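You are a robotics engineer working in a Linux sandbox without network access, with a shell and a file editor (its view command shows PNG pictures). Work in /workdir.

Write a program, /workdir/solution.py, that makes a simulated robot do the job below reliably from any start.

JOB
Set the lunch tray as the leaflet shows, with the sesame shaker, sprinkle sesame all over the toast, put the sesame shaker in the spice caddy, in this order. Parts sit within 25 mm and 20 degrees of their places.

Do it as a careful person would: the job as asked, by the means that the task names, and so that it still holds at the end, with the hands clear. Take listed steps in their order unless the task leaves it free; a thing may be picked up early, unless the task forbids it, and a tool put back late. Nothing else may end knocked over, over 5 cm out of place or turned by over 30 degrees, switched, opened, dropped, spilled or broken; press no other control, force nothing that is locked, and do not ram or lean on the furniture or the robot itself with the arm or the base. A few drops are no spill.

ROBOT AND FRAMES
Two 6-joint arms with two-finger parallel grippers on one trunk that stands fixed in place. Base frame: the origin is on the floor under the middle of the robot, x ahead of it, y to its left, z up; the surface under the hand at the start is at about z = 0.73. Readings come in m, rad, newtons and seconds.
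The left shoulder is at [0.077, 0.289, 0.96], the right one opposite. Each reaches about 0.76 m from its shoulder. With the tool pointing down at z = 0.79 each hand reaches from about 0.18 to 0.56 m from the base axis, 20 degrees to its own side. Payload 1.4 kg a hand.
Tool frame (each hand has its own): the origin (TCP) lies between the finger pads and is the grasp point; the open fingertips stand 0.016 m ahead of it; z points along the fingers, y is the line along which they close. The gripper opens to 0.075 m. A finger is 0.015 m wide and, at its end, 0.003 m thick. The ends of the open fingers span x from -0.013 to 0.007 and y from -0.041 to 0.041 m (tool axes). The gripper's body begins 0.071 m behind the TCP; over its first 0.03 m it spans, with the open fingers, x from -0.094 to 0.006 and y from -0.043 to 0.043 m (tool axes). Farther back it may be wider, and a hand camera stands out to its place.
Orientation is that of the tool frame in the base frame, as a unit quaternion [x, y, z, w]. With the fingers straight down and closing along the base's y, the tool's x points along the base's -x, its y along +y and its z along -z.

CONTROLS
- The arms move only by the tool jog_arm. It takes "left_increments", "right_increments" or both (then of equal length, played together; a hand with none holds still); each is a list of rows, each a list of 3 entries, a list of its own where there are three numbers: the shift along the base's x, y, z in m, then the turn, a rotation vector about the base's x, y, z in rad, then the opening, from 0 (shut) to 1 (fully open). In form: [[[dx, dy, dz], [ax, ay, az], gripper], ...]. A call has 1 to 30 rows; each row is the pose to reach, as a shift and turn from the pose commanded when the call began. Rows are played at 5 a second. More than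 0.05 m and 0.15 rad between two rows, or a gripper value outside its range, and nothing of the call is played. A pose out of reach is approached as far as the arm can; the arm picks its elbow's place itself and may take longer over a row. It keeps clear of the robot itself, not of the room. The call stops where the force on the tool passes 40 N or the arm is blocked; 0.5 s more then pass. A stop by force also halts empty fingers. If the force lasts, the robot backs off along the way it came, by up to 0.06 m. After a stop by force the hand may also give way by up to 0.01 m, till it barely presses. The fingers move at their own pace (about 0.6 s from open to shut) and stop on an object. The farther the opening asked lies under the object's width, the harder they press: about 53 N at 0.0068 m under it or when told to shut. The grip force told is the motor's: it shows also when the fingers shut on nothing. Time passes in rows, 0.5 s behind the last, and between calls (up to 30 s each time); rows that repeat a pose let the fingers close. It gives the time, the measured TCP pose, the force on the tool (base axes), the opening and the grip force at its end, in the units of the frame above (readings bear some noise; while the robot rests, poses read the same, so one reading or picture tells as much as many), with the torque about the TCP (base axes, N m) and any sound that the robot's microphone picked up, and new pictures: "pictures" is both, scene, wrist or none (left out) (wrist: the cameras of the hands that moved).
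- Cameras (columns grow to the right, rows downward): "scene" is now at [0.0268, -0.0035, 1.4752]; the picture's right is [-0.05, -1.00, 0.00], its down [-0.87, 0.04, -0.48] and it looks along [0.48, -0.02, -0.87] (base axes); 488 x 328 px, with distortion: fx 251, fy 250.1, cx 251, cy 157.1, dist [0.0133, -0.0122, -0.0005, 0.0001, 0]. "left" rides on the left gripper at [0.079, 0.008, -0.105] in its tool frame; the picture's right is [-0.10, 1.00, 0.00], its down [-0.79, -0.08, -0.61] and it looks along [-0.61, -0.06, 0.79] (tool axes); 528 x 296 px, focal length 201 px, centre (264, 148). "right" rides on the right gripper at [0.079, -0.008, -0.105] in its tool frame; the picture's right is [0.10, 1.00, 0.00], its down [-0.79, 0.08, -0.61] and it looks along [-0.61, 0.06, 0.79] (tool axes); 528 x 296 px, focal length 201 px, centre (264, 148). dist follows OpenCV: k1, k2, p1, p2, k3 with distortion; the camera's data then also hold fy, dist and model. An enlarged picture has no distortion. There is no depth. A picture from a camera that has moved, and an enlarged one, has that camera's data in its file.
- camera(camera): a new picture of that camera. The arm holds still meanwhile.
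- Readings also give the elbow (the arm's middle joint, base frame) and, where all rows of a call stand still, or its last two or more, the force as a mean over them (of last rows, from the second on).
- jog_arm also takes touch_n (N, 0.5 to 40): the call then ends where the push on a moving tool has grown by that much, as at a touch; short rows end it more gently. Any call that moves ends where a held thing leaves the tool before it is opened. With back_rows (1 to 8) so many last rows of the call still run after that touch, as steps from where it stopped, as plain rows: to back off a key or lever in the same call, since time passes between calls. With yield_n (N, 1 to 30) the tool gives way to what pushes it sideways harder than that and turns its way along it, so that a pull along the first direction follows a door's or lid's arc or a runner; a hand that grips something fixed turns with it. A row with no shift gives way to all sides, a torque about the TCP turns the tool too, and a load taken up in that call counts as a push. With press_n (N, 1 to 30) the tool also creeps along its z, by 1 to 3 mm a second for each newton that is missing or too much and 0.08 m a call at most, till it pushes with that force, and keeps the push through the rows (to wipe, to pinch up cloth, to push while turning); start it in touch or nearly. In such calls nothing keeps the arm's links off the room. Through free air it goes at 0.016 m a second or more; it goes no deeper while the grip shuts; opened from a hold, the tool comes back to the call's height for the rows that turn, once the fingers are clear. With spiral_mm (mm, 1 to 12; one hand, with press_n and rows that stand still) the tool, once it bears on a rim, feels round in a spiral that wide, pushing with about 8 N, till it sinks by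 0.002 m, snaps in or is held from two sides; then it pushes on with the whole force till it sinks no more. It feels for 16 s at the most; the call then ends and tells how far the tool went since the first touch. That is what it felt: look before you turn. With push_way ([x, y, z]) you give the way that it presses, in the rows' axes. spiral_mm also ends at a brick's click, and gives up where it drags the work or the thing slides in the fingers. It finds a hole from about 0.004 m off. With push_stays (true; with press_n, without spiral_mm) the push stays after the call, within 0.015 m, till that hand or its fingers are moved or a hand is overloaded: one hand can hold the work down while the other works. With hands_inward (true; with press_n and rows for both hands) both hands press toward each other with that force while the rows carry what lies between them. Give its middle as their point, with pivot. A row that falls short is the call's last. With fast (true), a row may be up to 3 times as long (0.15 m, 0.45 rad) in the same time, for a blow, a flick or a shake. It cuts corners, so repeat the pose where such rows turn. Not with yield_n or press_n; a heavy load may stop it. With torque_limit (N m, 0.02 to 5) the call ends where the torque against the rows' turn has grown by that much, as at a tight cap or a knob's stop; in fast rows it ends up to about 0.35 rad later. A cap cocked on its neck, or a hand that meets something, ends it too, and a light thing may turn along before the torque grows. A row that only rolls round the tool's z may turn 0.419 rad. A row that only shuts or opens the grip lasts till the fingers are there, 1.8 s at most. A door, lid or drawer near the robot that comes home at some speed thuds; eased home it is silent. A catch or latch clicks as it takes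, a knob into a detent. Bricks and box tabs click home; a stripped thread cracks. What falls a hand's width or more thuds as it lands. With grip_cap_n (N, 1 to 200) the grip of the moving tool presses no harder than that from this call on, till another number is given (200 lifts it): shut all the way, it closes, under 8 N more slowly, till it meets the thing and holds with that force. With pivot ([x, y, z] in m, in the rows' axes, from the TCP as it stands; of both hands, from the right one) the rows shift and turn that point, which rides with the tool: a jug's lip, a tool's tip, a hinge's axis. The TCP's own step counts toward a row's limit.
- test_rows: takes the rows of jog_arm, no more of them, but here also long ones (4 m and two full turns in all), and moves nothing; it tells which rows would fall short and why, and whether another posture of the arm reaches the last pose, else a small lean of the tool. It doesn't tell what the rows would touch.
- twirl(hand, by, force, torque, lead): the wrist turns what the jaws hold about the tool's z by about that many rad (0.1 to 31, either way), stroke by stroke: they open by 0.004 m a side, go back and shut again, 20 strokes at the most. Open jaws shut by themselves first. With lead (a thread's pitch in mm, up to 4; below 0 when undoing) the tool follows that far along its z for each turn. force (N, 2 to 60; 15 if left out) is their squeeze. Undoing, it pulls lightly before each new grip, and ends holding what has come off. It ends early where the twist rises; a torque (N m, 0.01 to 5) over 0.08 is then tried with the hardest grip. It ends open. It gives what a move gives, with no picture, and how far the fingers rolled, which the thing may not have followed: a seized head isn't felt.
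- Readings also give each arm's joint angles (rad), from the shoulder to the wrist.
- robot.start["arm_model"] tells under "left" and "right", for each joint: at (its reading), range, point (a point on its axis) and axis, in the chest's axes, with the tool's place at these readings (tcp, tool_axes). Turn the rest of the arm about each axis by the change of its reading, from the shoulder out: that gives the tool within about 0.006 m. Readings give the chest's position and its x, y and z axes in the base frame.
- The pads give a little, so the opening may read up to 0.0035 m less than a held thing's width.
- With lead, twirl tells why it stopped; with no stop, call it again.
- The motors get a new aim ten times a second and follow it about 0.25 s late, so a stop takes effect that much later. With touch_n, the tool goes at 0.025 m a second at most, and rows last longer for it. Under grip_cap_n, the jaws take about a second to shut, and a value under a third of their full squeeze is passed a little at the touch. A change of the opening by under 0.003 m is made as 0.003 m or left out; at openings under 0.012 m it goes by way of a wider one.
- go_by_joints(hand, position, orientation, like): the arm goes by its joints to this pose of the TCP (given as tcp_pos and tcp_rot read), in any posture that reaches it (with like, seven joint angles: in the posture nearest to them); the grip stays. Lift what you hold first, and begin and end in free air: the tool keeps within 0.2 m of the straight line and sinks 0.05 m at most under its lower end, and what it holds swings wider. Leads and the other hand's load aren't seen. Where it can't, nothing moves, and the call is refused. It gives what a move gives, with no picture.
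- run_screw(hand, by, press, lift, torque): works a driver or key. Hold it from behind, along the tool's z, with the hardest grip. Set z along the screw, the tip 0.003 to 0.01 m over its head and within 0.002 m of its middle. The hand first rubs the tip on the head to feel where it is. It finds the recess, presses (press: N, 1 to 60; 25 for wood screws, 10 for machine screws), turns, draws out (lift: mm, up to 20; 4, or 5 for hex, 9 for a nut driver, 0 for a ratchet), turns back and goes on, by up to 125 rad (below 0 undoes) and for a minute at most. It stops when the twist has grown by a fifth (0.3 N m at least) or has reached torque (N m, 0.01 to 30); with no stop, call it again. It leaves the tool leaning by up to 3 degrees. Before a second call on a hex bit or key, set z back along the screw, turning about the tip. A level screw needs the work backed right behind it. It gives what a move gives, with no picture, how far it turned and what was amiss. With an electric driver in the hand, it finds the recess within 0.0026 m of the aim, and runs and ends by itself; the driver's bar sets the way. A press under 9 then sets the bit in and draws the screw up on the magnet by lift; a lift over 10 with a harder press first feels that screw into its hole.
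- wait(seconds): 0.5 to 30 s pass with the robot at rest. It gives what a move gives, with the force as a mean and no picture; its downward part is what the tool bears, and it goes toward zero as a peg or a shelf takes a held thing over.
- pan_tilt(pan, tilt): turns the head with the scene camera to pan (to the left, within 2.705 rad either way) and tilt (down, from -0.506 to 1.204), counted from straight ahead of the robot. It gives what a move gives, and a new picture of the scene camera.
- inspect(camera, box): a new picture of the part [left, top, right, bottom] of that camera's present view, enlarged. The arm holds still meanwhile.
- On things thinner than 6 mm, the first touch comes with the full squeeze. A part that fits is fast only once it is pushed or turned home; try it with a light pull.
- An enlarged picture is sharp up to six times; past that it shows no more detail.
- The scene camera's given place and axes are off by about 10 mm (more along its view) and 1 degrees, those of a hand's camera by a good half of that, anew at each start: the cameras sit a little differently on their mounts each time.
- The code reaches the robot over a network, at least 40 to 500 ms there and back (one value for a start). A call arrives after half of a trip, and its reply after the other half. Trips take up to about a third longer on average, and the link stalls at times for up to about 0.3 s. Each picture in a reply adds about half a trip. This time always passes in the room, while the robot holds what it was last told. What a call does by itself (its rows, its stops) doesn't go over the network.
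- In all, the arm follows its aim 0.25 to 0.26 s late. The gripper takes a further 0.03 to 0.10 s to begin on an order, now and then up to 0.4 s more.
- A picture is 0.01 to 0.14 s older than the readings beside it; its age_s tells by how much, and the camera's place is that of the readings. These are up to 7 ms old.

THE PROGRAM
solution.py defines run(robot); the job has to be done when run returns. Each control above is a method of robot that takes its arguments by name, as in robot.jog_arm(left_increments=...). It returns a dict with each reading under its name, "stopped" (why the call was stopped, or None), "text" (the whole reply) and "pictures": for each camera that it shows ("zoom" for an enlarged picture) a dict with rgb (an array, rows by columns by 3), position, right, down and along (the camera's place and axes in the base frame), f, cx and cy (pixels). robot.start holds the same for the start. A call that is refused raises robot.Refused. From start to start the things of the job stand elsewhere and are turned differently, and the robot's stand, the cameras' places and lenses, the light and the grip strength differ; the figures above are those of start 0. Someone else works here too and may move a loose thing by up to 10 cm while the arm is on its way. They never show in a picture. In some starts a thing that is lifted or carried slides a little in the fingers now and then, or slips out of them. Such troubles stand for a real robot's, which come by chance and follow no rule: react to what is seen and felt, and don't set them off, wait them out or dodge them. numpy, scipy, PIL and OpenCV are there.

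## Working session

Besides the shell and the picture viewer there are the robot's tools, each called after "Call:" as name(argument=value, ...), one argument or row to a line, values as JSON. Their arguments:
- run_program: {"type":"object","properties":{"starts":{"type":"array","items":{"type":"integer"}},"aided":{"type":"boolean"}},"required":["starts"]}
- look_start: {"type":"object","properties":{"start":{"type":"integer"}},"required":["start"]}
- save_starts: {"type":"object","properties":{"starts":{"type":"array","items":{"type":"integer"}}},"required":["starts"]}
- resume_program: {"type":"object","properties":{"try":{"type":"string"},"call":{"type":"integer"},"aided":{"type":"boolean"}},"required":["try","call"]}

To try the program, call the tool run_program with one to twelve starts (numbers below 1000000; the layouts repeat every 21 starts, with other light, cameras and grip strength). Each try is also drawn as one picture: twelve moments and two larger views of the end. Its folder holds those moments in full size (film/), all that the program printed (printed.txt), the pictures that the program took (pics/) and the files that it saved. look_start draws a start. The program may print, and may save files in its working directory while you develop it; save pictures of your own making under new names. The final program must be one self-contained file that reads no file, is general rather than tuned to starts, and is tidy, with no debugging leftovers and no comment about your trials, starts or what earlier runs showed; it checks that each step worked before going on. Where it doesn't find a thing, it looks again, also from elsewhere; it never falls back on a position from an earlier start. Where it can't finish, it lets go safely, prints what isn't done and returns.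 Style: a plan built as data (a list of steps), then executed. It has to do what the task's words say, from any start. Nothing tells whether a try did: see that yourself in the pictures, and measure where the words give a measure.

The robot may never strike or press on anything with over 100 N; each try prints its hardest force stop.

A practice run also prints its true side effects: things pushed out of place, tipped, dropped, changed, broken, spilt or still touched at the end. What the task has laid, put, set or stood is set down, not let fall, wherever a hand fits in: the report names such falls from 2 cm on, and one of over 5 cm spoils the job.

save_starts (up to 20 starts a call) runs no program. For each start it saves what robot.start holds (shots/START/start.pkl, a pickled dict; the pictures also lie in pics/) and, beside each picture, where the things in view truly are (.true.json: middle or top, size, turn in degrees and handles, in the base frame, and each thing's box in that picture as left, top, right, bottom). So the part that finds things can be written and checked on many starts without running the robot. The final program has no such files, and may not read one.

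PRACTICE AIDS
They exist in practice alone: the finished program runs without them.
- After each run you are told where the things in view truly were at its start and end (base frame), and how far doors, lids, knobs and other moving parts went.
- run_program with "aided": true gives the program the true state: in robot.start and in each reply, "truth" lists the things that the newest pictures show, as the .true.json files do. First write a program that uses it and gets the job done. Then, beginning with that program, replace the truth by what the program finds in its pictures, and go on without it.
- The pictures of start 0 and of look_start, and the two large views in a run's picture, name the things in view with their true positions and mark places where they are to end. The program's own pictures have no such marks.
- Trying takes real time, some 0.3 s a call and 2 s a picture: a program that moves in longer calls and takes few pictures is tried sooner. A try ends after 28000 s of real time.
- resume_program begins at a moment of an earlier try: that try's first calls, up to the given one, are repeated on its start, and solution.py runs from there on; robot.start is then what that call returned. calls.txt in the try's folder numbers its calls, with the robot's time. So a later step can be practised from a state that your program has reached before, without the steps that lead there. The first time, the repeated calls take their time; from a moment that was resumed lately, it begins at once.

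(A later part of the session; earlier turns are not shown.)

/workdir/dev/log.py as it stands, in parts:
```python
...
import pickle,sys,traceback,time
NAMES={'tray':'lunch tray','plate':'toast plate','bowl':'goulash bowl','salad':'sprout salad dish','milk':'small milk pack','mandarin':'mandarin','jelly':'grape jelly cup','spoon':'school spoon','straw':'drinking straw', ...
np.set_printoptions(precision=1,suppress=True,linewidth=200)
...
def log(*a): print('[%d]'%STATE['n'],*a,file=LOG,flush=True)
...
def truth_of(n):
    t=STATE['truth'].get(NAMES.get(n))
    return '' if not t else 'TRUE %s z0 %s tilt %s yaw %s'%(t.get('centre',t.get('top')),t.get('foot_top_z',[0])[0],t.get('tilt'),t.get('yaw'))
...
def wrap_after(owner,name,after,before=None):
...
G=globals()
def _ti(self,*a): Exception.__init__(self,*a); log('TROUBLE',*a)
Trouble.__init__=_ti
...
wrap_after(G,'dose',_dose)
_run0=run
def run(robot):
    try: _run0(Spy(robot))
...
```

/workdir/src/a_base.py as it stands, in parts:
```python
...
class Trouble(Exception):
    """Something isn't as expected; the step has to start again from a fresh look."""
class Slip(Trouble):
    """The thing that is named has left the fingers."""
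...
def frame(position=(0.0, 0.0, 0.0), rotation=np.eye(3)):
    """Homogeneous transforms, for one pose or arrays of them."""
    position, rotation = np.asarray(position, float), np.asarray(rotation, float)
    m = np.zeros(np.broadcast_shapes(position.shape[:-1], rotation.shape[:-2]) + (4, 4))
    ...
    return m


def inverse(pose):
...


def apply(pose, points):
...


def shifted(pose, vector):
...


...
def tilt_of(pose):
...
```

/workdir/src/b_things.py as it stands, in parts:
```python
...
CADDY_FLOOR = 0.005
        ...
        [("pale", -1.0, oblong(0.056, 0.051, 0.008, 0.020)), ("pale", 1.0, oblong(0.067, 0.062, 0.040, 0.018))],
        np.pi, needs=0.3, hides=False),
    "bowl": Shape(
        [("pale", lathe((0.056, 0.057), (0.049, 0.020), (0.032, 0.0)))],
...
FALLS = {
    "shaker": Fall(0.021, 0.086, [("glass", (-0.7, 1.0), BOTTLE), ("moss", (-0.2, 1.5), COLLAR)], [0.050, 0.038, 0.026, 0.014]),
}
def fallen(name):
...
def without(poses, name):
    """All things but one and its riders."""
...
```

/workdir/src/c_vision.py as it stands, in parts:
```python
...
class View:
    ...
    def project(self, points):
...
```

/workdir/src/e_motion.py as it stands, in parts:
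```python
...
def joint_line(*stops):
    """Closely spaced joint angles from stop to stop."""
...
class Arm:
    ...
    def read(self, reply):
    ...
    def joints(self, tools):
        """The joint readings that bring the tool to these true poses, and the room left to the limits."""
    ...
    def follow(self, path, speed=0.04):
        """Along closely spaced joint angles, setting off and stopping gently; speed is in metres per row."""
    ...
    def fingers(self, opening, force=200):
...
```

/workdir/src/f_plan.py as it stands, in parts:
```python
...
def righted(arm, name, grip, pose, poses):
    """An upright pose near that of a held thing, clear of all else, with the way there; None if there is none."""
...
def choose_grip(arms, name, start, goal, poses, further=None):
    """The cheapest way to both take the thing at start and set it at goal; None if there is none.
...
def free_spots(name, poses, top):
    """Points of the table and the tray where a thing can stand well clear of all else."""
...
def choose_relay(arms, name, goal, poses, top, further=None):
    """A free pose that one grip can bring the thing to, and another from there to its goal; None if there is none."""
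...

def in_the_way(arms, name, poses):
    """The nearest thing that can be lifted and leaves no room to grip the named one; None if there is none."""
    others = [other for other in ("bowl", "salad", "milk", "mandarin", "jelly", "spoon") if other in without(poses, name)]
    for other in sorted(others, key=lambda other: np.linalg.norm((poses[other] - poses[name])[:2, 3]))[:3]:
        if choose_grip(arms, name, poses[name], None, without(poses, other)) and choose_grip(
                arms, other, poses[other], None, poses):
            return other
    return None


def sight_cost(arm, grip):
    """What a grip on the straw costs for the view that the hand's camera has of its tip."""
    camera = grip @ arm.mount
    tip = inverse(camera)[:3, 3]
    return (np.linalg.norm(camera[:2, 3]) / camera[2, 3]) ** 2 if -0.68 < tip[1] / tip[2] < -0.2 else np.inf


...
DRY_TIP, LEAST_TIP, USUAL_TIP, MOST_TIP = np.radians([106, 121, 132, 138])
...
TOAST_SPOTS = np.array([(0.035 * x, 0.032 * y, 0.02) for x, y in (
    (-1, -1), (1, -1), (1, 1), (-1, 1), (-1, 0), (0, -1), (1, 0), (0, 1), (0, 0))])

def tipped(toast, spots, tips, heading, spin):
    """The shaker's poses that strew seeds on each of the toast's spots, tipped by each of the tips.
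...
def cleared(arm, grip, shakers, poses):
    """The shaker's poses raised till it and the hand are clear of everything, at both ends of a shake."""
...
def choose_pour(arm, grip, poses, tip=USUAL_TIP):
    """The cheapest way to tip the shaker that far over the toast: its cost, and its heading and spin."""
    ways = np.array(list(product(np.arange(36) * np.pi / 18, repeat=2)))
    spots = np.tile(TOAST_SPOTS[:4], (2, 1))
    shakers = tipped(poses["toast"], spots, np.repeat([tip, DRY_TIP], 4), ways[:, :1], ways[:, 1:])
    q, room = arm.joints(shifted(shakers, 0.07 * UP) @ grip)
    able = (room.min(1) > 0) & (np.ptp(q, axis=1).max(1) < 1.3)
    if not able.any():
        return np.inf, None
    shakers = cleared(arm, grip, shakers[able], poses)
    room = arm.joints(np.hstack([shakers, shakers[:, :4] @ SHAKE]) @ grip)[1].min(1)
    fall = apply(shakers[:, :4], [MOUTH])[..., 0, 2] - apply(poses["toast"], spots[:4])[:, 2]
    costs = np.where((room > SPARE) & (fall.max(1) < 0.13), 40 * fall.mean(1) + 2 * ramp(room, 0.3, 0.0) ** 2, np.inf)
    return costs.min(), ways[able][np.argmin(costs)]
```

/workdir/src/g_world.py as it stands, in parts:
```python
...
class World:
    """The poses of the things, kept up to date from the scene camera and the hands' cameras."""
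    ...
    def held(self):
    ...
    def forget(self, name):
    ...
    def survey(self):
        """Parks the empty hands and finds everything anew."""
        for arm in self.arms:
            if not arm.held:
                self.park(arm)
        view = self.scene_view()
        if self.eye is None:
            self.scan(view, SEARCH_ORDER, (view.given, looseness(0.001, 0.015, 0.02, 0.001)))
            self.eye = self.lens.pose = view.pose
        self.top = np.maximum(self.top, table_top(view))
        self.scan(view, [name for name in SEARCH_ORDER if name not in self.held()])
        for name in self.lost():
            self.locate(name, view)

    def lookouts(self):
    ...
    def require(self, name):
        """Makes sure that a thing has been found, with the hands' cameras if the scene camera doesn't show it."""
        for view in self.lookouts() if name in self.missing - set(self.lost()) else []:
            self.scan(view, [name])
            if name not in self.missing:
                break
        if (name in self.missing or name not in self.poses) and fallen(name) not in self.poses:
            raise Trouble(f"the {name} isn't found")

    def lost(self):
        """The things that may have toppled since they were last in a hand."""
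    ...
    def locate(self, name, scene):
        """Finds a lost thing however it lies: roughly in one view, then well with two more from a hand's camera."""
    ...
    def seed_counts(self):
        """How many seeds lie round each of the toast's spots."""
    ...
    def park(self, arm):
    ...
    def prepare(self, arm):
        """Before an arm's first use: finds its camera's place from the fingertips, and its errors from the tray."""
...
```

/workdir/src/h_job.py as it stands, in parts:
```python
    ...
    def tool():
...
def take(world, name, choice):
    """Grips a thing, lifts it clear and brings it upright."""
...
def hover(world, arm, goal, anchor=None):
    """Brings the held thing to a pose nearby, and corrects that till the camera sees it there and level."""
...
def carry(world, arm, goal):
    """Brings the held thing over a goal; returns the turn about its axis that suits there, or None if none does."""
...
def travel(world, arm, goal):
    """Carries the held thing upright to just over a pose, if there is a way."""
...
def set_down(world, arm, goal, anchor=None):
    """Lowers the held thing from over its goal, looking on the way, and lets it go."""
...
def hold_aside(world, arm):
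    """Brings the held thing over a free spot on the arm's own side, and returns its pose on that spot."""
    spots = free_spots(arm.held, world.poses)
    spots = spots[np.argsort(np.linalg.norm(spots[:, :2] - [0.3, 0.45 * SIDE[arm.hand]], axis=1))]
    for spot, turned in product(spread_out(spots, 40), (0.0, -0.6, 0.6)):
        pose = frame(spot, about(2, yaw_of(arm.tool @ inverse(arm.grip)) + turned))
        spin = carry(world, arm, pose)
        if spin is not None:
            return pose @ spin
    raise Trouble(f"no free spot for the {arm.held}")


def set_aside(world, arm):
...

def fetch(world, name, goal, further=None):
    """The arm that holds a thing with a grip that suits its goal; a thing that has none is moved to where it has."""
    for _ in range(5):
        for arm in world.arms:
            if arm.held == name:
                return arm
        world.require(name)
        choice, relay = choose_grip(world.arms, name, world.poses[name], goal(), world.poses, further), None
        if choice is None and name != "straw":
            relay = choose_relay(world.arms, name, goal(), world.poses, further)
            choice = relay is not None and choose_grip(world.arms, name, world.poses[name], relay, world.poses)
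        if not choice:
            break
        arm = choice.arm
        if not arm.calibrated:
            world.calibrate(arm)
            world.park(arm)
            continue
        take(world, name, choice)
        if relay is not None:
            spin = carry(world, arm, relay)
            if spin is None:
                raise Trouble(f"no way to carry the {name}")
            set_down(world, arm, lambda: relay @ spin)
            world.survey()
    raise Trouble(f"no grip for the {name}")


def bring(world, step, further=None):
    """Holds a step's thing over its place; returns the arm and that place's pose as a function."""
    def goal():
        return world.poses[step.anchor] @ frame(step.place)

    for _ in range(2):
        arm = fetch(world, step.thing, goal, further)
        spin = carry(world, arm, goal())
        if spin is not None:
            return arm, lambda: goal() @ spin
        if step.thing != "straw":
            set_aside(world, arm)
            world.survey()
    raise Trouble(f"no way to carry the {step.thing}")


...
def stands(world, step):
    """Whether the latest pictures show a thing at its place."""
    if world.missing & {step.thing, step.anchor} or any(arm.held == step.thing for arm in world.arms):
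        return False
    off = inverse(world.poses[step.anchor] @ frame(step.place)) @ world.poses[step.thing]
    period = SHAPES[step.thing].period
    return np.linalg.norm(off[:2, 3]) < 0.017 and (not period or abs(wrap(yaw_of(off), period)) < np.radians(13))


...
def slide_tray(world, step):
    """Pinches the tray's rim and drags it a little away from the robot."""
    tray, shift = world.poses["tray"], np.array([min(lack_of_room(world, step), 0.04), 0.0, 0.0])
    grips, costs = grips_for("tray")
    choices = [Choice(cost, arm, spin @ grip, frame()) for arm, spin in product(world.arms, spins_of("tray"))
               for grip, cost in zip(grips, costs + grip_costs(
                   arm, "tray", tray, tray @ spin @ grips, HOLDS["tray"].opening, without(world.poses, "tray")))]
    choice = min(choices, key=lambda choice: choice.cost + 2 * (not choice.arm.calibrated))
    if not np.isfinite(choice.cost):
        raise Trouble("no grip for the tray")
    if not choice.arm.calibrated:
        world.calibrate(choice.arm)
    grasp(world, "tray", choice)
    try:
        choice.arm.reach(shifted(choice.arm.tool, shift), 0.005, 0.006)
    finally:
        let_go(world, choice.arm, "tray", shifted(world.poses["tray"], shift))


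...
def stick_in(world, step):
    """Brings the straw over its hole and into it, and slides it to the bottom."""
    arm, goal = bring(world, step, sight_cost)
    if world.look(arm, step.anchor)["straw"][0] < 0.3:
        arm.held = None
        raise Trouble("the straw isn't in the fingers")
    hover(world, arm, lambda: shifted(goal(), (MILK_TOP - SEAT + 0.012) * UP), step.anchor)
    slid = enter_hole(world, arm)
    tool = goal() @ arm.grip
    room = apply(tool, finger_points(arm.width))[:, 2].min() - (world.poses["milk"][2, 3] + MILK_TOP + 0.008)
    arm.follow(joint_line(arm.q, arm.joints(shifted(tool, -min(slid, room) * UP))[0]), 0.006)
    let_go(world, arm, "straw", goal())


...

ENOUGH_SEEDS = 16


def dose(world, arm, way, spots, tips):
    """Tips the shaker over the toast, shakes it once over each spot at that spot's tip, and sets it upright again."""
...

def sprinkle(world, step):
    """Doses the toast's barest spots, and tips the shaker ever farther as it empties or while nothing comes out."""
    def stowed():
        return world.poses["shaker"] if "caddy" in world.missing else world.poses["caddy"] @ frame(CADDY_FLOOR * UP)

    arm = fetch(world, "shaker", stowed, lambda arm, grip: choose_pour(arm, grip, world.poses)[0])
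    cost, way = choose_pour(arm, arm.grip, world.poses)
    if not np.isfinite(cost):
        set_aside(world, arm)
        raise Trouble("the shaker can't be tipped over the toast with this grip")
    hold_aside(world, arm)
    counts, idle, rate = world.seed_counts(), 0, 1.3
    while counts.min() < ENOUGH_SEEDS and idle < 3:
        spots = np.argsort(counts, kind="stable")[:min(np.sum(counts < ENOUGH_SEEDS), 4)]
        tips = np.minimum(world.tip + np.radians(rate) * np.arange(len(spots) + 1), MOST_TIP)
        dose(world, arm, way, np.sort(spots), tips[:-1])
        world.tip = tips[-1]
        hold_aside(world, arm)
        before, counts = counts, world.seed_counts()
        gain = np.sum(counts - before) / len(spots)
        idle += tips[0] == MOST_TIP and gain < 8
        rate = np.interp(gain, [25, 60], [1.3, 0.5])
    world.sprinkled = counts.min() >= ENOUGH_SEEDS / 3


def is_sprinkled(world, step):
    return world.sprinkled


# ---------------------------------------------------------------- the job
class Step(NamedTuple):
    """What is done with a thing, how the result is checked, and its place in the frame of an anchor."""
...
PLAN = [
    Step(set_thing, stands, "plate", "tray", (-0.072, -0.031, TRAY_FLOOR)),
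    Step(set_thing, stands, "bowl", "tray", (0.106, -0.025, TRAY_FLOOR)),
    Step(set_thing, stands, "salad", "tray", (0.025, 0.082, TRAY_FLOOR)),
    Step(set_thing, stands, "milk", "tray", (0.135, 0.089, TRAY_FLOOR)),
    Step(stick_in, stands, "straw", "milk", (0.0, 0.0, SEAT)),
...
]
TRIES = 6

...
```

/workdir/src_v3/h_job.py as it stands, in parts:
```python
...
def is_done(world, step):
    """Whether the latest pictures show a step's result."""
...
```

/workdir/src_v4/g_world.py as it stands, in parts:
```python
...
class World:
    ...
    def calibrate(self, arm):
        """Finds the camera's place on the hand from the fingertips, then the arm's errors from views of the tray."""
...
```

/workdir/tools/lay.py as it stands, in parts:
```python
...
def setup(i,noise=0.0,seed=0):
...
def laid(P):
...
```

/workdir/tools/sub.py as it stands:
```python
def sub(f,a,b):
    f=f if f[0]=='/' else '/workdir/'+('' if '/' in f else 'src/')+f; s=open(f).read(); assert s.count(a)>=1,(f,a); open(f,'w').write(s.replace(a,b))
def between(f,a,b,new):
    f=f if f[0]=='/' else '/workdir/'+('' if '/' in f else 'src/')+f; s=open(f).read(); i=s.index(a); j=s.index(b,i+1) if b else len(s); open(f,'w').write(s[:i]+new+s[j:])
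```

```bash
cd /workdir; cat > /tmp/ed.py <<'E'
exec(open('/workdir/tools/sub.py').read())
sub('b_things.py','needs=0.3, hides=False),\n    "caddy"','needs=0.35, hides=False),\n    "caddy"')
between('f_plan.py','def in_the_way','def sight_cost','''def in_the_way(arms, name, goal, poses):
    """What can be lifted and leaves no room to take the named thing, or to set it at its goal; None if nothing does."""
    start = poses[name]
    goal = goal if choose_grip(arms, name, start, None, poses) else None
    near = (start if goal is None else goal)[:2, 3]
    others = set(without(poses, name)) & {"bowl", "salad", "milk", "mandarin", "jelly", "spoon"}
    for other in sorted(others, key=lambda other: np.linalg.norm(poses[other][:2, 3] - near))[:3]:
        frees = choose_grip(arms, name, start, goal, without(poses, other))
        if frees and choose_grip(arms, other, poses[other], None, poses):
            return other
    return None


''')
sub('f_plan.py','''    (-1, -1), (1, -1), (1, 1), (-1, 1), (-1, 0), (0, -1), (1, 0), (0, 1), (0, 0))])''','''    (0, 0), (-1, -1), (1, -1), (1, 1), (-1, 1), (-1, 0), (0, -1), (1, 0), (0, 1))])''')
sub('f_plan.py','np.tile(TOAST_SPOTS[:4], (2, 1))','np.tile(TOAST_SPOTS[1:5], (2, 1))')
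sub('h_job.py','free_spots(arm.held, world.poses)','free_spots(arm.held, world.poses, world.top)')
between('h_job.py','def fetch(','def bring(','''def fetch(world, name, goal, further=None):
    """The arm that holds a thing with a grip that suits its goal."""
    for _ in range(6):
        for arm in world.arms:
            if arm.held == name:
                return arm
        world.require(name)
        choice = choose_grip(world.arms, name, world.poses[name], goal(), world.poses, further)
        if choice is None:
            make_way(world, name, goal(), further)
        elif choice.arm.calibrated:
            take(world, name, choice)
        else:
            world.prepare(choice.arm)
            world.park(choice.arm)
    raise Trouble(f"no grip for the {name}")


def make_way(world, name, goal, further):
    """Moves a thing to where a grip suits its goal, or else moves what leaves no room for the hand."""
    relay = choose_relay(world.arms, name, goal, world.poses, world.top, further) if name != "straw" else None
    if relay is not None:
        arm = fetch(world, name, lambda: relay)
        spin = carry(world, arm, relay)
        if spin is None:
            raise Trouble(f"no way to carry the {name}")
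        set_down(world, arm, lambda: relay @ spin)
    else:
        other = in_the_way(world.arms, name, goal, world.poses)
        if other is None:
            raise Trouble(f"no grip for the {name}")
        set_aside(world, fetch(world, other, lambda: None))
    world.survey()


def stand_up(world, name):
    """Takes a thing that lies, with the hand slanted over its top end, and turns it upright; returns the arm."""
    lying = FALLS[name].lying

    def slant(arm, grip):
        grip = inverse(lying) @ grip
        return 0.0 if apply(grip, BODY_CORNERS)[:, 2].min() > 0.006 and (grip @ arm.mount)[2, 3] > 0.036 else np.inf

    arm = fetch(world, fallen(name), lambda: None, slant)
    grip = inverse(lying) @ arm.grip
    level = righted(arm, name, grip, arm.tool @ inverse(grip), without(world.poses, fallen(name)))
    if level is None:
        raise Trouble(f"no way to turn the {name} upright")
    world.forget(fallen(name))
    arm.held, arm.grip = name, grip
    arm.follow(level[1], 0.02)
    hover(world, arm, lambda: level[0])
    return arm


''')
sub('h_job.py','''    if not choice.arm.calibrated:
        world.calibrate(choice.arm)
''','''    world.prepare(choice.arm)
''')
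sub('h_job.py','''    if world.missing & {step.thing, step.anchor} or any(arm.held == step.thing for arm in world.arms):''','''    if world.missing & {step.thing, step.anchor} or step.thing in world.held():''')
sub('h_job.py','''["straw"][0] < 0.3:
        arm.held = None
        raise Trouble("the straw isn't in the fingers")''','''["straw"][0] < 0.3 and arm.squeeze < 0.4:
        arm.held = None
        raise Slip("straw")''')
sub('h_job.py','''ENOUGH_SEEDS = 16
''','''ENOUGH_SEEDS = 16
TIP_PER_SEED = np.radians(1 / 35)  # seeds come out only down to a level, so the shaker is tipped ever farther
''')
between('h_job.py','def sprinkle(','def is_sprinkled','''def sprinkle(world, step):
    """Doses the toast's barest spots till none is bare, or till the shaker has slid and needs a new grip."""
    def stowed():
        return world.poses["shaker"] if "caddy" in world.missing else world.poses["caddy"] @ frame(CADDY_FLOOR * UP)

    arm = fetch(world, "shaker", stowed, lambda arm, grip: choose_pour(arm, grip, world.poses)[0])
    hold_aside(world, arm)
    counts, grip, flows = world.seed_counts(), arm.grip, False
    tip, rate = LEAST_TIP + max(counts.sum(), 0) * TIP_PER_SEED, 1.2
    while counts.min() < ENOUGH_SEEDS and np.linalg.norm(gap(grip, arm.grip)[:3]) < 0.005:
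        spots = np.sort(np.argsort(np.maximum(counts, 2), kind="stable")[:min(np.sum(counts < ENOUGH_SEEDS), 5)])
        tips = tip + np.radians(rate) * np.arange(len(spots))
        way, most = farthest_pour(arm, world.poses, tips[-1])
        if most < tip - np.radians(2):
            break
        dose(world, arm, way, spots, np.minimum(tips, most))
        hold_aside(world, arm)
        before, counts = counts, world.seed_counts()
        gain = np.sum(counts - before)
        if flows and gain < 4 * len(spots) - 6:
            break
        flows, tip = flows or gain > 50, tips[-1] + np.radians(rate)
        rate = np.interp(gain / len(spots), [25, 60], [1.2, 0.6])
    world.sprinkled = counts.min() >= ENOUGH_SEEDS * 0.6
    if not world.sprinkled:
        set_aside(world, arm)


''')
open('/workdir/src/f_plan.py','a').write('''

def farthest_pour(arm, poses, wish):
    """The way to tip the held shaker as nearly as far as wished, and how far that is."""
    for tip in np.arange(min(wish, MOST_TIP), LEAST_TIP - 0.05, -np.radians(1)):
        cost, way = choose_pour(arm, arm.grip, poses, tip)
        if np.isfinite(cost):
            return way, tip
    return None, 0.0
''')
between('h_job.py','TRIES = 6',None,'''TRIES = 8


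def work(world, step):
    """Does a step, after putting down what it doesn't need and setting up a shaker that has toppled."""
    for arm in world.arms:
        if arm.held not in (None, step.thing):
            set_aside(world, arm)
            world.survey()
    if fallen("shaker") in world.poses:
        set_aside(world, stand_up(world, "shaker"))
        world.survey()
    world.require(step.anchor)
    if not world.held():
        world.require(step.thing)
    if not step.is_done(world, step):
        step.act(world, step)


def attempt(action, world, *arguments):
    """Runs an action and tells whether it went through."""
    try:
        action(world, *arguments)
    except Trouble as trouble:
        print(f"Trouble: {trouble}")
        if isinstance(trouble, Slip):
            world.forget(*trouble.args)
        return False
    return True


def run(robot):
    """Does the first step whose result isn't seen, and looks again, till all are done or out of tries."""
    world, tries = World(robot), dict.fromkeys(PLAN, TRIES)
    while True:
        attempt(World.survey, world)
        left = [step for step in PLAN if not step.is_done(world, step)]
        step = next((step for step in left if tries[step]), None)
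        if step is None:
            break
        tries[step] -= 1
        if not attempt(work, world, step):
            for arm in world.arms:
                if arm.held:
                    attempt(hold_aside, world, arm)
            if not world.held():
                world.missing.add(step.thing)
    for arm in world.arms:
        if not arm.held or attempt(set_aside, world, arm):
            attempt(World.park, world, arm)
    for step in left:
        print(f"Not done: {step.act.__name__} {step.thing}, {step.anchor}")
''')
sub('g_world.py','''        if (name in self.missing or name not in self.poses) and fallen(name) not in self.poses:''','''        if name in self.missing or name not in self.poses:''')
sub('g_world.py','''        for name in self.lost():
            self.locate(name, view)
''','''        for name in self.lost():
            self.locate(name, view)
''')
# dev
sub('dev/log.py',"""'toast':'honey toast'}""","""'toast':'honey toast','fallen shaker':'sesame shaker','fallen straw':'drinking straw'}""")
sub('dev/log.py',"log('TROUBLE',*a)","log('TROUBLE',str(self))")
sub('dev/log.py',"_run0=run\n","""def _bp(out,views,name,point,poses,top):
    pose=out[1]; log('best_pose',len(views),'%.2f'%out[0],apply(pose,FALLS[name].length/2*UP)*1000,'tilt %.0f head %.0f'%(np.degrees(tilt_of(pose)),np.degrees(np.arctan2(pose[1,2],pose[0,2]))),truth_of(name))
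    if len(views)>1:
        ims=[]
        for v in views:
            u=v.project(point); k=v.f/np.linalg.norm(point-v.pose[:3,3])*0.16; im=np.clip(v.rgb,0,255).astype(np.uint8)
            im=cv2.resize(cv2.getRectSubPix(im,(int(k),int(k)),tuple(u)),(260,260))
            for _,_,pts in FALLS[name].looks: cv2.polylines(im,[cv2.convexHull(np.int32((v.project(apply(pose,pts))-u)*260/int(k)+130))],True,(0,255,255),1)
            ims.append(im)
        cv2.imwrite('f%03d.jpg'%STATE['n'],np.hstack(ims)[...,::-1])
        pickle.dump(dict(views=[dict(jpg=cv2.imencode('.jpg',np.clip(v.rgb,0,255).astype(np.uint8),[1,97])[1],blocked=np.packbits(v.blocked>0),pose=v.pose,f=v.f,centre=v.centre) for v in views],name=name,point=point,poses=dict(poses),top=top,truth=dict(STATE['truth'])),open('f%03d.pkl'%STATE['n'],'wb'))
wrap_after(G,'best_pose',_bp)
wrap_after(G,'in_the_way',lambda out,*a: log('IN THE WAY',out))
_run0=run
""")
E
python3 /tmp/ed.py; cat > dev/t_drop.py <<'E'

# ---- dev: drop the shaker on purpose, again and again, and recover it
import os
RNG=np.random.default_rng(int.from_bytes(os.urandom(4),'little'))
def _drops(robot):
    world=World(robot); world.taken={'straw','spoon'}
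    attempt(World.survey,world)
    def drop(world):
        arm=fetch(world,'shaker',lambda: world.poses['caddy']@frame(CADDY_FLOOR*UP),lambda a,g: choose_pour(a,g,world.poses)[0])
        way,_=farthest_pour(arm,world.poses,LEAST_TIP)
        spot=RNG.integers(9)
        sh=cleared(arm,arm.grip,tipped(world.poses['toast'],TOAST_SPOTS[[spot,spot]],[DRY_TIP,np.radians(118)],*way),world.poses)
        level=righted(arm,'shaker',arm.grip,sh[0],without(world.poses,'shaker'))
        travel(world,arm,shifted(level[0],-0.012*UP))
        path=np.vstack([level[1][::-1],joint_line(level[1][0],arm.joints(sh[1]@arm.grip)[0])])
        k=int(len(path)*min(RNG.uniform(0.1,1.4),1)); arm.follow(path[:k],0.03)
        log('DROP at tilt %.0f'%np.degrees(tilt_of(arm.tool@inverse(arm.grip))))
        arm.held=None; arm.fingers(0.06); raise Slip('shaker')
    for n in range(N_DROPS):
        attempt(drop,world)
        for _ in range(4):
            attempt(World.survey,world)
            if 'shaker' not in world.missing and not world.held(): break
            attempt(work,world,Step(lambda *a:None,lambda *a:True,'shaker','tray'))
        log('CYCLE',n,'missing',world.missing,truth_of('shaker'))
        if 'shaker' in world.missing: break
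N_DROPS=4
_run0=_drops
E
tools/build.sh dev/log.py dev/t_drop.py; sed -i 's/TOAST_SPOTS\[:4\]/TOAST_SPOTS[1:5]/' /tmp/pour.py; python3 /tmp/pour.py $(seq 0 19) 2>&1 | cut -c1-130
```

```text
2202 solution.py
0 left 4.2 tilt 56 way [230.  30.] mouth [79. 79. 79. 79.] room 0.23 q6 [-0.88 -1.31]
1 left 4.7 tilt 56 way [ 50. 220.] mouth [82. 82. 85. 82.] room 0.23 q6 [0.87 0.96]
2 left 4.6 tilt 56 way [40. 10.] mouth [82. 82. 85. 82.] room 0.24 q6 [1.21 1.17]
3 left 4.3 tilt 52 way [100.  20.] mouth [78. 78. 80. 80.] room 0.46 q6 [-0.57 -0.43]
4 left 4.8 tilt 56 way [ 50. 110.] mouth [74. 76. 84. 85.] room 0.26 q6 [1.07 1.04]
5 left 4.2 tilt 56 way [ 60. 270.] mouth [77. 79. 79. 77.] room 0.24 q6 [0.85 1.04]
6 left 4.4 tilt 56 way [ 80. 230.] mouth [73. 73. 86. 71.] room 0.18 q6 [1.19 1.33]
7 left 4.8 tilt 56 way [ 60. 100.] mouth [74. 73. 84. 87.] room 0.29 q6 [1.09 1.14]
8 left 4.6 tilt 56 way [50. 10.] mouth [82. 82. 85. 83.] room 0.22 q6 [0.99 1.05]
9 NONE
10 left 4.3 tilt 56 way [ 70. 140.] mouth [74. 76. 80. 74.] room 0.23 q6 [1.05 1.26]
11 left 4.8 tilt 52 way [100. 230.] mouth [79. 79. 81. 81.] room 0.51 q6 [-0.51 -0.39]
12 left 5.1 tilt 56 way [ 60. 180.] mouth [77. 79. 79. 77.] room 0.22 q6 [1.08 1.18]
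13 left 4.6 tilt 56 way [ 60. 230.] mouth [74. 76. 84. 88.] room 0.27 q6 [1.14 1.16]
14 left 4.9 tilt 47 way [90. 60.] mouth [90. 90. 92. 92.] room 0.48 q6 [-0.49 -0.41]
15 left 4.7 tilt 56 way [60. 40.] mouth [71. 73. 84. 82.] room 0.22 q6 [1.27 1.26]
16 left 5.8 tilt 56 way [240. 150.] mouth [88. 93. 93. 88.] room 0.17 q6 [-1.07 -1.42]
17 left 4.7 tilt 56 way [60.  0.] mouth [77. 79. 79. 77.] room 0.19 q6 [1.15 1.3 ]
18 left 4.5 tilt 56 way [ 80. 180.] mouth [70. 70. 83. 68.] room 0.24 q6 [0.98 1.19]
19 left 4.5 tilt 56 way [ 50. 210.] mouth [77. 79. 84. 90.] room 0.26 q6 [1.04 1.11]
```

```bash
cd /workdir; cat > /tmp/p9.py <<'E'
exec(open('/workdir/tools/lay.py').read())
top=np.ones((272,146),np.float32)
for i in (9,16):
  for seed in range(5):
    P,arms=setup(i,1.0,seed); P=laid(P); f=lambda a,g: choose_pour(a,g,P)[0]; goal=P['caddy']@frame(CADDY_FLOOR*UP)
    t=time.time(); c=choose_grip(arms,'shaker',P['shaker'],goal,P,f); s=''
    if not c:
        r=choose_relay(arms,'shaker',goal,P,top,f); s='relay %s'%(None if r is None else r[:3,3])
        c2=choose_grip(arms,'shaker',P['shaker'],None,P,f); s+=' nogoal %s'%(c2 and (c2.arm.hand,c2.cost))
    print(i,seed,c and (c.arm.hand,round(c.cost,1)),s,'%.0fs'%(time.time()-t),P['shaker'][:2,3],P['caddy'][:2,3],P['toast'][:2,3],flush=True)
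E
python3 /tmp/p9.py
```

```text
9 0 None relay [0.3  0.14 0.73] nogoal None 7s [0.54  0.014] [0.487 0.194] [ 0.325 -0.022]
9 1 None relay [0.3  0.14 0.73] nogoal None 6s [0.54  0.014] [0.487 0.194] [ 0.325 -0.022]
9 2 ('left', np.float64(5.6))  0s [0.54  0.014] [0.487 0.194] [ 0.325 -0.022]
9 3 None relay [0.36 0.14 0.73] nogoal None 6s [0.54  0.014] [0.487 0.194] [ 0.325 -0.022]
9 4 None relay [0.3  0.14 0.73] nogoal None 6s [0.54  0.014] [0.487 0.194] [ 0.325 -0.022]
16 0 ('left', np.float64(5.6))  0s [0.661 0.181] [0.611 0.338] [0.437 0.01 ]
16 1 None relay [0.48 0.22 0.73] nogoal None 5s [0.661 0.181] [0.611 0.338] [0.437 0.01 ]
16 2 None relay [0.48 0.22 0.73] nogoal None 5s [0.661 0.181] [0.611 0.338] [0.437 0.01 ]
16 3 ('left', np.float64(5.5))  0s [0.661 0.181] [0.611 0.338] [0.437 0.01 ]
16 4 ('left', np.float64(5.1))  0s [0.661 0.181] [0.611 0.338] [0.437 0.01 ]
```

Call:
resume_program(
  try="030_start0",
  call=311,
  aided=true,
)

```text
start 0: the program ran to its end; ended at 1745 s after 419 calls; force stops 0; side effects: none; picture: runs/047_start0/film.png
truly, at the start (base frame, m): lunch tray middle [0.417, -0.001, 0.738], turned -80.0 degrees; toast plate middle [0.366, 0.338, 0.74], turned -78.0 degrees; goulash bowl middle [0.3, -0.295, 0.758], turned -89.0 degrees; sprout salad dish middle [0.428, -0.292, 0.747], turned -99.0 degrees; small milk pack middle [0.253, -0.449, 0.766], turned -90.0 degrees; mandarin middle [0.439, -0.428, 0.75], turned 102.0 degrees; grape jelly cup middle [0.451, -0.569, 0.747], turned -43.0 degrees; school spoon middle [0.532, -0.384, 0.746], turned -102.0 degrees; drinking straw middle [0.583, -0.26, 0.797], turned -108.0 degrees; sesame shaker middle [0.607, 0.265, 0.773], turned 20.0 degrees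; honey toast middle [0.367, 0.338, 0.743]; caddy top [0.589, 0.389, 0.735], turned -86.0 degrees; spoon rest middle [0.533, -0.377, 0.736], turned -102.0 degrees
truly, at the end (base frame, m): lunch tray middle [0.417, -0.001, 0.738], turned -80.0 degrees; toast plate middle [0.372, 0.059, 0.744], turned -57.0 degrees; goulash bowl middle [0.418, -0.109, 0.762], turned -99.0 degrees; sprout salad dish middle [0.5, -0.008, 0.751], turned -112.0 degrees; small milk pack middle [0.526, -0.115, 0.77], turned -80.0 degrees; mandarin middle [0.489, 0.143, 0.754], turned 96.0 degrees; grape jelly cup middle [0.5, 0.074, 0.751], turned -48.0 degrees; school spoon middle [0.33, -0.107, 0.738], turned -80.0 degrees; drinking straw middle [0.527, -0.115, 0.799], turned -123.0 degrees; sesame shaker middle [0.405, 0.105, 0.784], turned 165.0 degrees; honey toast middle [0.371, 0.057, 0.747]; caddy top [0.589, 0.389, 0.735], turned -86.0 degrees
Trouble: the shaker slipped out of the fingers
Trouble: a move was refused: row 4 steps farther than a row can; nothing moved
Trouble: the shaker slipped out of the fingers
Trouble: the shaker slipped out of the fingers
Trouble: the shaker isn't found
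Trouble: the shaker isn't found
Trouble: no place to look from
Trouble: the shaker isn't found
Trouble: no grip for the fallen shaker
```

```bash
cd /workdir; cat > tools/lg.sh <<'E'
#!/bin/bash
# short log: tools/lg.sh 047_start0 'pattern'
grep -E "${2:-TROUBLE|RELAY|MOVED|TAKE|best_pose|CYCLE|DROP|WAY|seeds|dose|END}" /workdir/runs/$1/log.txt | sed -E 's/(tra|lea|toa|pla|bow|mil|jel|man|sal|spo|cad|str) ?[0-9.]+(\/[0-9]+)? //g; s/ +/ /g; s/cock \[0.0, 0.0, 0.0\] //' | cut -c1-${3:-170}
E
chmod +x tools/lg.sh; tools/lg.sh 047_start0; python3 tools/mos.py 2 1 runs/047_start0/f*.jpg
```

```text
[17] TAKE shaker left tilt 56 at [-2.1 0.6 52.3] cost 4.2 cpu 6
[35] DROP at tilt 75
[36] TROUBLE the shaker slipped out of the fingers
[44] best_pose 1 0.76 [400. 145.2 776.3] tilt 48 head -85 TRUE [0.428, 0.16, 0.763] z0 0.729 tilt 100 yaw 22.0
[44] best_pose 1 -0.41 [575.3 379. 776.6] tilt 44 head -146 TRUE [0.428, 0.16, 0.763] z0 0.729 tilt 100 yaw 22.0
[44] best_pose 1 0.01 [ 736.2 -662.8 761.5] tilt 104 head -166 TRUE [0.428, 0.16, 0.763] z0 0.729 tilt 100 yaw 22.0
[54] best_pose 3 0.54 [407.1 147.1 762.7] tilt 106 head -46 TRUE [0.428, 0.16, 0.763] z0 0.729 tilt 100 yaw 22.0
[54] RELAY [380. 240. 730.]
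[54] TAKE fallen shaker left tilt 12 at [-30.4 0. 29. ] cost 1.0 cpu 15
[89] best_pose 1 0.89 [360.5 227.1 777.5] tilt 36 head 129 TRUE [0.396, 0.242, 0.751] z0 0.722 tilt 90 yaw 180.0
[89] best_pose 1 -0.41 [568.7 372.8 777. ] tilt 43 head -146 TRUE [0.396, 0.242, 0.751] z0 0.722 tilt 90 yaw 180.0
[89] best_pose 1 0.01 [ 760. -657.2 767.5] tilt 65 head 24 TRUE [0.396, 0.242, 0.751] z0 0.722 tilt 90 yaw 180.0
[99] best_pose 3 0.91 [372.2 232.1 752.1] tilt 89 head 89 TRUE [0.396, 0.242, 0.751] z0 0.722 tilt 90 yaw 180.0
[99] TAKE fallen shaker left tilt 33 at [ 8.9 -0. 22.1] cost 0.2 cpu 22
[141] best_pose 1 1.10 [301.1 435.8 774.6] tilt 3 head -139 TRUE [0.321, 0.446, 0.773] z0 0.73 tilt 0 yaw -136.0
[141] best_pose 1 -0.41 [579. 382.2 776.5] tilt 44 head -145 TRUE [0.321, 0.446, 0.773] z0 0.73 tilt 0 yaw -136.0
[141] best_pose 1 0.01 [ 751.3 -681.2 773.9] tilt 50 head -89 TRUE [0.321, 0.446, 0.773] z0 0.73 tilt 0 yaw -136.0
[150] best_pose 3 0.64 [299.9 437. 774.2] tilt 1 head 160 TRUE [0.321, 0.446, 0.773] z0 0.73 tilt 0 yaw -136.0
[156] CYCLE 0 missing set() TRUE [0.321, 0.446, 0.773] z0 0.73 tilt 0 yaw -136.0
[156] TAKE shaker left tilt 52 at [-0.7 0.7 54. ] cost 4.2 cpu 30
[169] TROUBLE a move was refused: row 4 steps farther than a row can; nothing moved
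[193] CYCLE 1 missing set() TRUE [0.324, 0.448, 0.786] z0 0.743 tilt 0 yaw -136.0
[199] DROP at tilt 40
[200] TROUBLE the shaker slipped out of the fingers
[208] best_pose 1 0.95 [336. 237.3 779. ] tilt 32 head 127 TRUE [0.37, 0.251, 0.751] z0 0.723 tilt 90 yaw -3.0
[208] best_pose 1 -0.41 [571.2 376. 776.2] tilt 42 head -146 TRUE [0.37, 0.251, 0.751] z0 0.723 tilt 90 yaw -3.0
[208] best_pose 1 0.01 [ 765.7 -664.9 758.2] tilt 80 head 8 TRUE [0.37, 0.251, 0.751] z0 0.723 tilt 90 yaw -3.0
[218] best_pose 3 0.90 [347.2 241.2 752. ] tilt 89 head 87 TRUE [0.37, 0.251, 0.751] z0 0.723 tilt 90 yaw -3.0
[218] TAKE fallen shaker left tilt 33 at [ 7.3 0. 23.2] cost 0.2 cpu 42
[253] best_pose 1 1.05 [302.3 444.5 774.7] tilt 2 head -146 TRUE [0.323, 0.455, 0.773] z0 0.73 tilt 0 yaw -76.0
[253] best_pose 1 -0.41 [570.5 375.8 776.3] tilt 42 head -146 TRUE [0.323, 0.455, 0.773] z0 0.73 tilt 0 yaw -76.0
[253] best_pose 1 0.01 [ 763. -680.9 774.7] tilt 47 head -91 TRUE [0.323, 0.455, 0.773] z0 0.73 tilt 0 yaw -76.0
[262] best_pose 3 0.59 [301.3 444.6 774.4] tilt 2 head 113 TRUE [0.323, 0.455, 0.773] z0 0.73 tilt 0 yaw -76.0
[268] CYCLE 2 missing set() TRUE [0.323, 0.455, 0.773] z0 0.73 tilt 0 yaw -76.0
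[268] TAKE shaker left tilt 56 at [-1.9 1.1 52.3] cost 4.1 cpu 51
[286] DROP at tilt 115
[287] TROUBLE the shaker slipped out of the fingers
[296] best_pose 1 0.05 [382.9 110.8 777.5] tilt 18 head -126 TRUE [0.405, 0.105, 0.784] z0 0.734 tilt 49 yaw 165.0
[296] best_pose 1 -0.41 [572.6 376.1 776.1] tilt 43 head -146 TRUE [0.405, 0.105, 0.784] z0 0.734 tilt 49 yaw 165.0
[296] best_pose 1 0.01 [ 755.6 -681.3 774.1] tilt 49 head -89 TRUE [0.405, 0.105, 0.784] z0 0.734 tilt 49 yaw 165.0
[308] best_pose 1 0.05 [ 670.6 -660. 757.8] tilt 81 head 13 TRUE [0.405, 0.105, 0.784] z0 0.734 tilt 49 yaw 165.0
[308] best_pose 1 0.04 [ 616. -652.9 766.2] tilt 67 head 30 TRUE [0.405, 0.105, 0.784] z0 0.734 tilt 49 yaw 165.0
[308] best_pose 1 0.03 [ 517.8 -665.3 756.1] tilt 94 head -173 TRUE [0.405, 0.105, 0.784] z0 0.734 tilt 49 yaw 165.0
[312] best_pose 1 0.03 [ 680.5 -201. 776.1] tilt 42 head 101 TRUE [0.405, 0.105, 0.784] z0 0.734 tilt 49 yaw 165.0
[312] best_pose 1 -0.30 [634.6 340.9 772.8] tilt 54 head 176 TRUE [0.405, 0.105, 0.784] z0 0.734 tilt 49 yaw 165.0
[312] best_pose 1 -0.13 [630.8 425.2 811.8] tilt 55 head -168 TRUE [0.405, 0.105, 0.784] z0 0.734 tilt 49 yaw 165.0
[318] best_pose 1 0.11 [ 738.3 -634.1 764.2] tilt 108 head -137 TRUE [0.405, 0.105, 0.784] z0 0.734 tilt 49 yaw 165.0
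[318] best_pose 1 0.10 [ 760.3 -627.4 768. ] tilt 69 head 55 TRUE [0.405, 0.105, 0.784] z0 0.734 tilt 49 yaw 165.0
[318] best_pose 1 0.01 [ 661.5 -202. 777.3] tilt 17 head 111 TRUE [0.405, 0.105, 0.784] z0 0.734 tilt 49 yaw 165.0
[324] best_pose 1 -0.71 [631.9 344.9 769.6] tilt 62 head -141 TRUE [0.405, 0.105, 0.784] z0 0.734 tilt 49 yaw 165.0
[324] best_pose 1 -0.59 [636.8 299.4 770.6] tilt 59 head -145 TRUE [0.405, 0.105, 0.784] z0 0.734 tilt 49 yaw 165.0
[324] best_pose 1 0.14 [ 718.6 -633.5 762.1] tilt 103 head -149 TRUE [0.405, 0.105, 0.784] z0 0.734 tilt 49 yaw 165.0
[328] best_pose 1 0.00 [ 789.4 -676.8 775.7] tilt 9 head 40 TRUE [0.405, 0.105, 0.784] z0 0.734 tilt 49 yaw 165.0
[328] best_pose 1 -0.00 [ -851.8 -1810.1 767.6] tilt 64 head -105 TRUE [0.405, 0.105, 0.784] z0 0.734 tilt 49 yaw 165.0
[328] best_pose 1 -0.00 [ -852.5 -1817.2 767.6] tilt 64 head -105 TRUE [0.405, 0.105, 0.784] z0 0.734 tilt 49 yaw 165.0
[332] best_pose 1 -0.00 [543.8 374.2 752.1] tilt 92 head 85 TRUE [0.405, 0.105, 0.784] z0 0.734 tilt 49 yaw 165.0
[332] best_pose 1 -0.00 [545.8 388.8 754.9] tilt 95 head -95 TRUE [0.405, 0.105, 0.784] z0 0.734 tilt 49 yaw 165.0
[332] best_pose 1 -0.00 [-675. -577.2 767.6] tilt 64 head -105 TRUE [0.405, 0.105, 0.784] z0 0.734 tilt 49 yaw 165.0
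[332] TROUBLE the shaker isn't found
[338] best_pose 1 0.04 [363.8 107.6 766.3] tilt 67 head 16 TRUE [0.405, 0.105, 0.784] z0 0.734 tilt 49 yaw 165.0
[338] best_pose 1 -0.41 [573. 377.6 776. ] tilt 43 head -146 TRUE [0.405, 0.105, 0.784] z0 0.734 tilt 49 yaw 165.0
[338] best_pose 1 0.00 [ 772.4 -681.1 774.5] tilt 51 head -87 TRUE [0.405, 0.105, 0.784] z0 0.734 tilt 49 yaw 165.0
[342] best_pose 1 0.03 [876.4 581.5 777.6] tilt 21 head 31 TRUE [0.405, 0.105, 0.784] z0 0.734 tilt 49 yaw 165.0
[342] best_pose 1 0.02 [ 635.8 -652.1 767.3] tilt 115 head -149 TRUE [0.405, 0.105, 0.784] z0 0.734 tilt 49 yaw 165.0
[342] best_pose 1 0.02 [ 656. -649.4 769.2] tilt 117 head -144 TRUE [0.405, 0.105, 0.784] z0 0.734 tilt 49 yaw 165.0
[346] best_pose 1 0.03 [ 671.4 -189.4 778. ] tilt 33 head -4 TRUE [0.405, 0.105, 0.784] z0 0.734 tilt 49 yaw 165.0
[346] best_pose 1 -0.30 [633. 338.8 771.9] tilt 55 head 177 TRUE [0.405, 0.105, 0.784] z0 0.734 tilt 49 yaw 165.0
[346] best_pose 1 0.00 [621.4 179.9 777.2] tilt 35 head 168 TRUE [0.405, 0.105, 0.784] z0 0.734 tilt 49 yaw 165.0
[352] best_pose 1 0.11 [ 740.5 -635.7 763.5] tilt 107 head -139 TRUE [0.405, 0.105, 0.784] z0 0.734 tilt 49 yaw 165.0
[352] best_pose 1 0.12 [ 745.8 -636.3 762.1] tilt 106 head -145 TRUE [0.405, 0.105, 0.784] z0 0.734 tilt 49 yaw 165.0
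[352] best_pose 1 -0.71 [632. 305.4 768.3] tilt 63 head -133 TRUE [0.405, 0.105, 0.784] z0 0.734 tilt 49 yaw 165.0
[358] best_pose 1 -0.72 [631.7 342.6 769.2] tilt 61 head -139 TRUE [0.405, 0.105, 0.784] z0 0.734 tilt 49 yaw 165.0
[358] best_pose 1 -0.60 [634.4 299.7 770. ] tilt 60 head -146 TRUE [0.405, 0.105, 0.784] z0 0.734 tilt 49 yaw 165.0
[358] best_pose 1 0.12 [ 722.3 -630.3 762. ] tilt 103 head -159 TRUE [0.405, 0.105, 0.784] z0 0.734 tilt 49 yaw 165.0
[362] best_pose 1 -0.00 [ 575.6 -662.6 777.9] tilt 26 head -48 TRUE [0.405, 0.105, 0.784] z0 0.734 tilt 49 yaw 165.0
[362] best_pose 1 -0.00 [ 559.1 -671.8 772.7] tilt 53 head 24 TRUE [0.405, 0.105, 0.784] z0 0.734 tilt 49 yaw 165.0
[362] best_pose 1 -0.00 [ 561.2 -668.5 774.4] tilt 48 head 77 TRUE [0.405, 0.105, 0.784] z0 0.734 tilt 49 yaw 165.0
[366] best_pose 1 -0.00 [545. 377.6 752.5] tilt 92 head -80 TRUE [0.405, 0.105, 0.784] z0 0.734 tilt 49 yaw 165.0
[366] best_pose 1 -0.00 [542.3 400.9 758.1] tilt 80 head 85 TRUE [0.405, 0.105, 0.784] z0 0.734 tilt 49 yaw 165.0
[366] best_pose 1 -0.00 [-690.4 -636.4 767.6] tilt 64 head -105 TRUE [0.405, 0.105, 0.784] z0 0.734 tilt 49 yaw 165.0
[366] TROUBLE the shaker isn't found
[372] best_pose 1 0.05 [382.6 110.8 777.5] tilt 18 head -132 TRUE [0.405, 0.105, 0.784] z0 0.734 tilt 49 yaw 165.0
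[372] best_pose 1 -0.41 [569.8 375.8 776.1] tilt 43 head -146 TRUE [0.405, 0.105, 0.784] z0 0.734 tilt 49 yaw 165.0
[372] best_pose 1 0.01 [ 751.5 -681.2 774.1] tilt 49 head -89 TRUE [0.405, 0.105, 0.784] z0 0.734 tilt 49 yaw 165.0
[376] best_pose 1 0.02 [ 632.4 -676.5 776.1] tilt 42 head -88 TRUE [0.405, 0.105, 0.784] z0 0.734 tilt 49 yaw 165.0
[376] best_pose 1 0.01 [ 633.6 -647.8 771.5] tilt 62 head 34 TRUE [0.405, 0.105, 0.784] z0 0.734 tilt 49 yaw 165.0
[376] best_pose 1 0.02 [856.5 585. 772. ] tilt 55 head -137 TRUE [0.405, 0.105, 0.784] z0 0.734 tilt 49 yaw 165.0
[380] best_pose 1 0.02 [ 680.3 -198.9 777.3] tilt 36 head 92 TRUE [0.405, 0.105, 0.784] z0 0.734 tilt 49 yaw 165.0
[380] best_pose 1 -0.30 [633.6 355.5 771.7] tilt 57 head 178 TRUE [0.405, 0.105, 0.784] z0 0.734 tilt 49 yaw 165.0
[380] best_pose 1 -0.12 [630.6 426.1 811.2] tilt 56 head -169 TRUE [0.405, 0.105, 0.784] z0 0.734 tilt 49 yaw 165.0
[386] best_pose 1 0.14 [ 769.7 -636.8 760.6] tilt 79 head 39 TRUE [0.405, 0.105, 0.784] z0 0.734 tilt 49 yaw 165.0
[386] best_pose 1 0.16 [ 760.3 -631.9 763.3] tilt 107 head -154 TRUE [0.405, 0.105, 0.784] z0 0.734 tilt 49 yaw 165.0
[386] best_pose 1 -0.28 [533.3 411.9 811.9] tilt 126 head 61 TRUE [0.405, 0.105, 0.784] z0 0.734 tilt 49 yaw 165.0
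[386] TROUBLE no place to look from
[386] TROUBLE the shaker isn't found
[392] best_pose 1 0.05 [383.6 110.4 777.5] tilt 18 head -133 TRUE [0.405, 0.105, 0.784] z0 0.734 tilt 49 yaw 165.0
[392] best_pose 1 -0.41 [577. 372.3 775.9] tilt 43 head -146 TRUE [0.405, 0.105, 0.784] z0 0.734 tilt 49 yaw 165.0
[392] best_pose 1 0.01 [ 751.5 -681. 774.2] tilt 49 head -90 TRUE [0.405, 0.105, 0.784] z0 0.734 tilt 49 yaw 165.0
[396] best_pose 1 0.04 [846.4 529.4 765.8] tilt 71 head 160 TRUE [0.405, 0.105, 0.784] z0 0.734 tilt 49 yaw 165.0
[396] best_pose 1 0.03 [ 701.4 -655.1 763.3] tilt 72 head 22 TRUE [0.405, 0.105, 0.784] z0 0.734 tilt 49 yaw 165.0
[396] best_pose 1 0.02 [ 580.9 -676.4 776. ] tilt 42 head -88 TRUE [0.405, 0.105, 0.784] z0 0.734 tilt 49 yaw 165.0
[400] best_pose 1 0.03 [ 670.4 -188.2 777.9] tilt 24 head 22 TRUE [0.405, 0.105, 0.784] z0 0.734 tilt 49 yaw 165.0
[400] best_pose 1 -0.29 [633.3 401.3 797.9] tilt 57 head -179 TRUE [0.405, 0.105, 0.784] z0 0.734 tilt 49 yaw 165.0
[400] best_pose 1 -0.32 [574.7 350. 774.3] tilt 50 head 173 TRUE [0.405, 0.105, 0.784] z0 0.734 tilt 49 yaw 165.0
[406] best_pose 1 0.17 [ 723.3 -608.1 774.9] tilt 112 head -129 TRUE [0.405, 0.105, 0.784] z0 0.734 tilt 49 yaw 165.0
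[406] best_pose 1 0.16 [ 755.4 -623.7 767. ] tilt 77 head 40 TRUE [0.405, 0.105, 0.784] z0 0.734 tilt 49 yaw 165.0
[406] best_pose 1 -0.70 [633.7 309.7 769.3] tilt 64 head -134 TRUE [0.405, 0.105, 0.784] z0 0.734 tilt 49 yaw 165.0
[416] best_pose 3 -0.04 [ 773.3 -658.1 801.1] tilt 27 head 128 TRUE [0.405, 0.105, 0.784] z0 0.734 tilt 49 yaw 165.0
[416] RELAY None
[416] IN THE WAY None
[416] TROUBLE no grip for the fallen shaker
[416] CYCLE 3 missing {'shaker'} TRUE [0.405, 0.105, 0.784] z0 0.734 tilt 49 yaw 165.0
[416] END cpu 152
```

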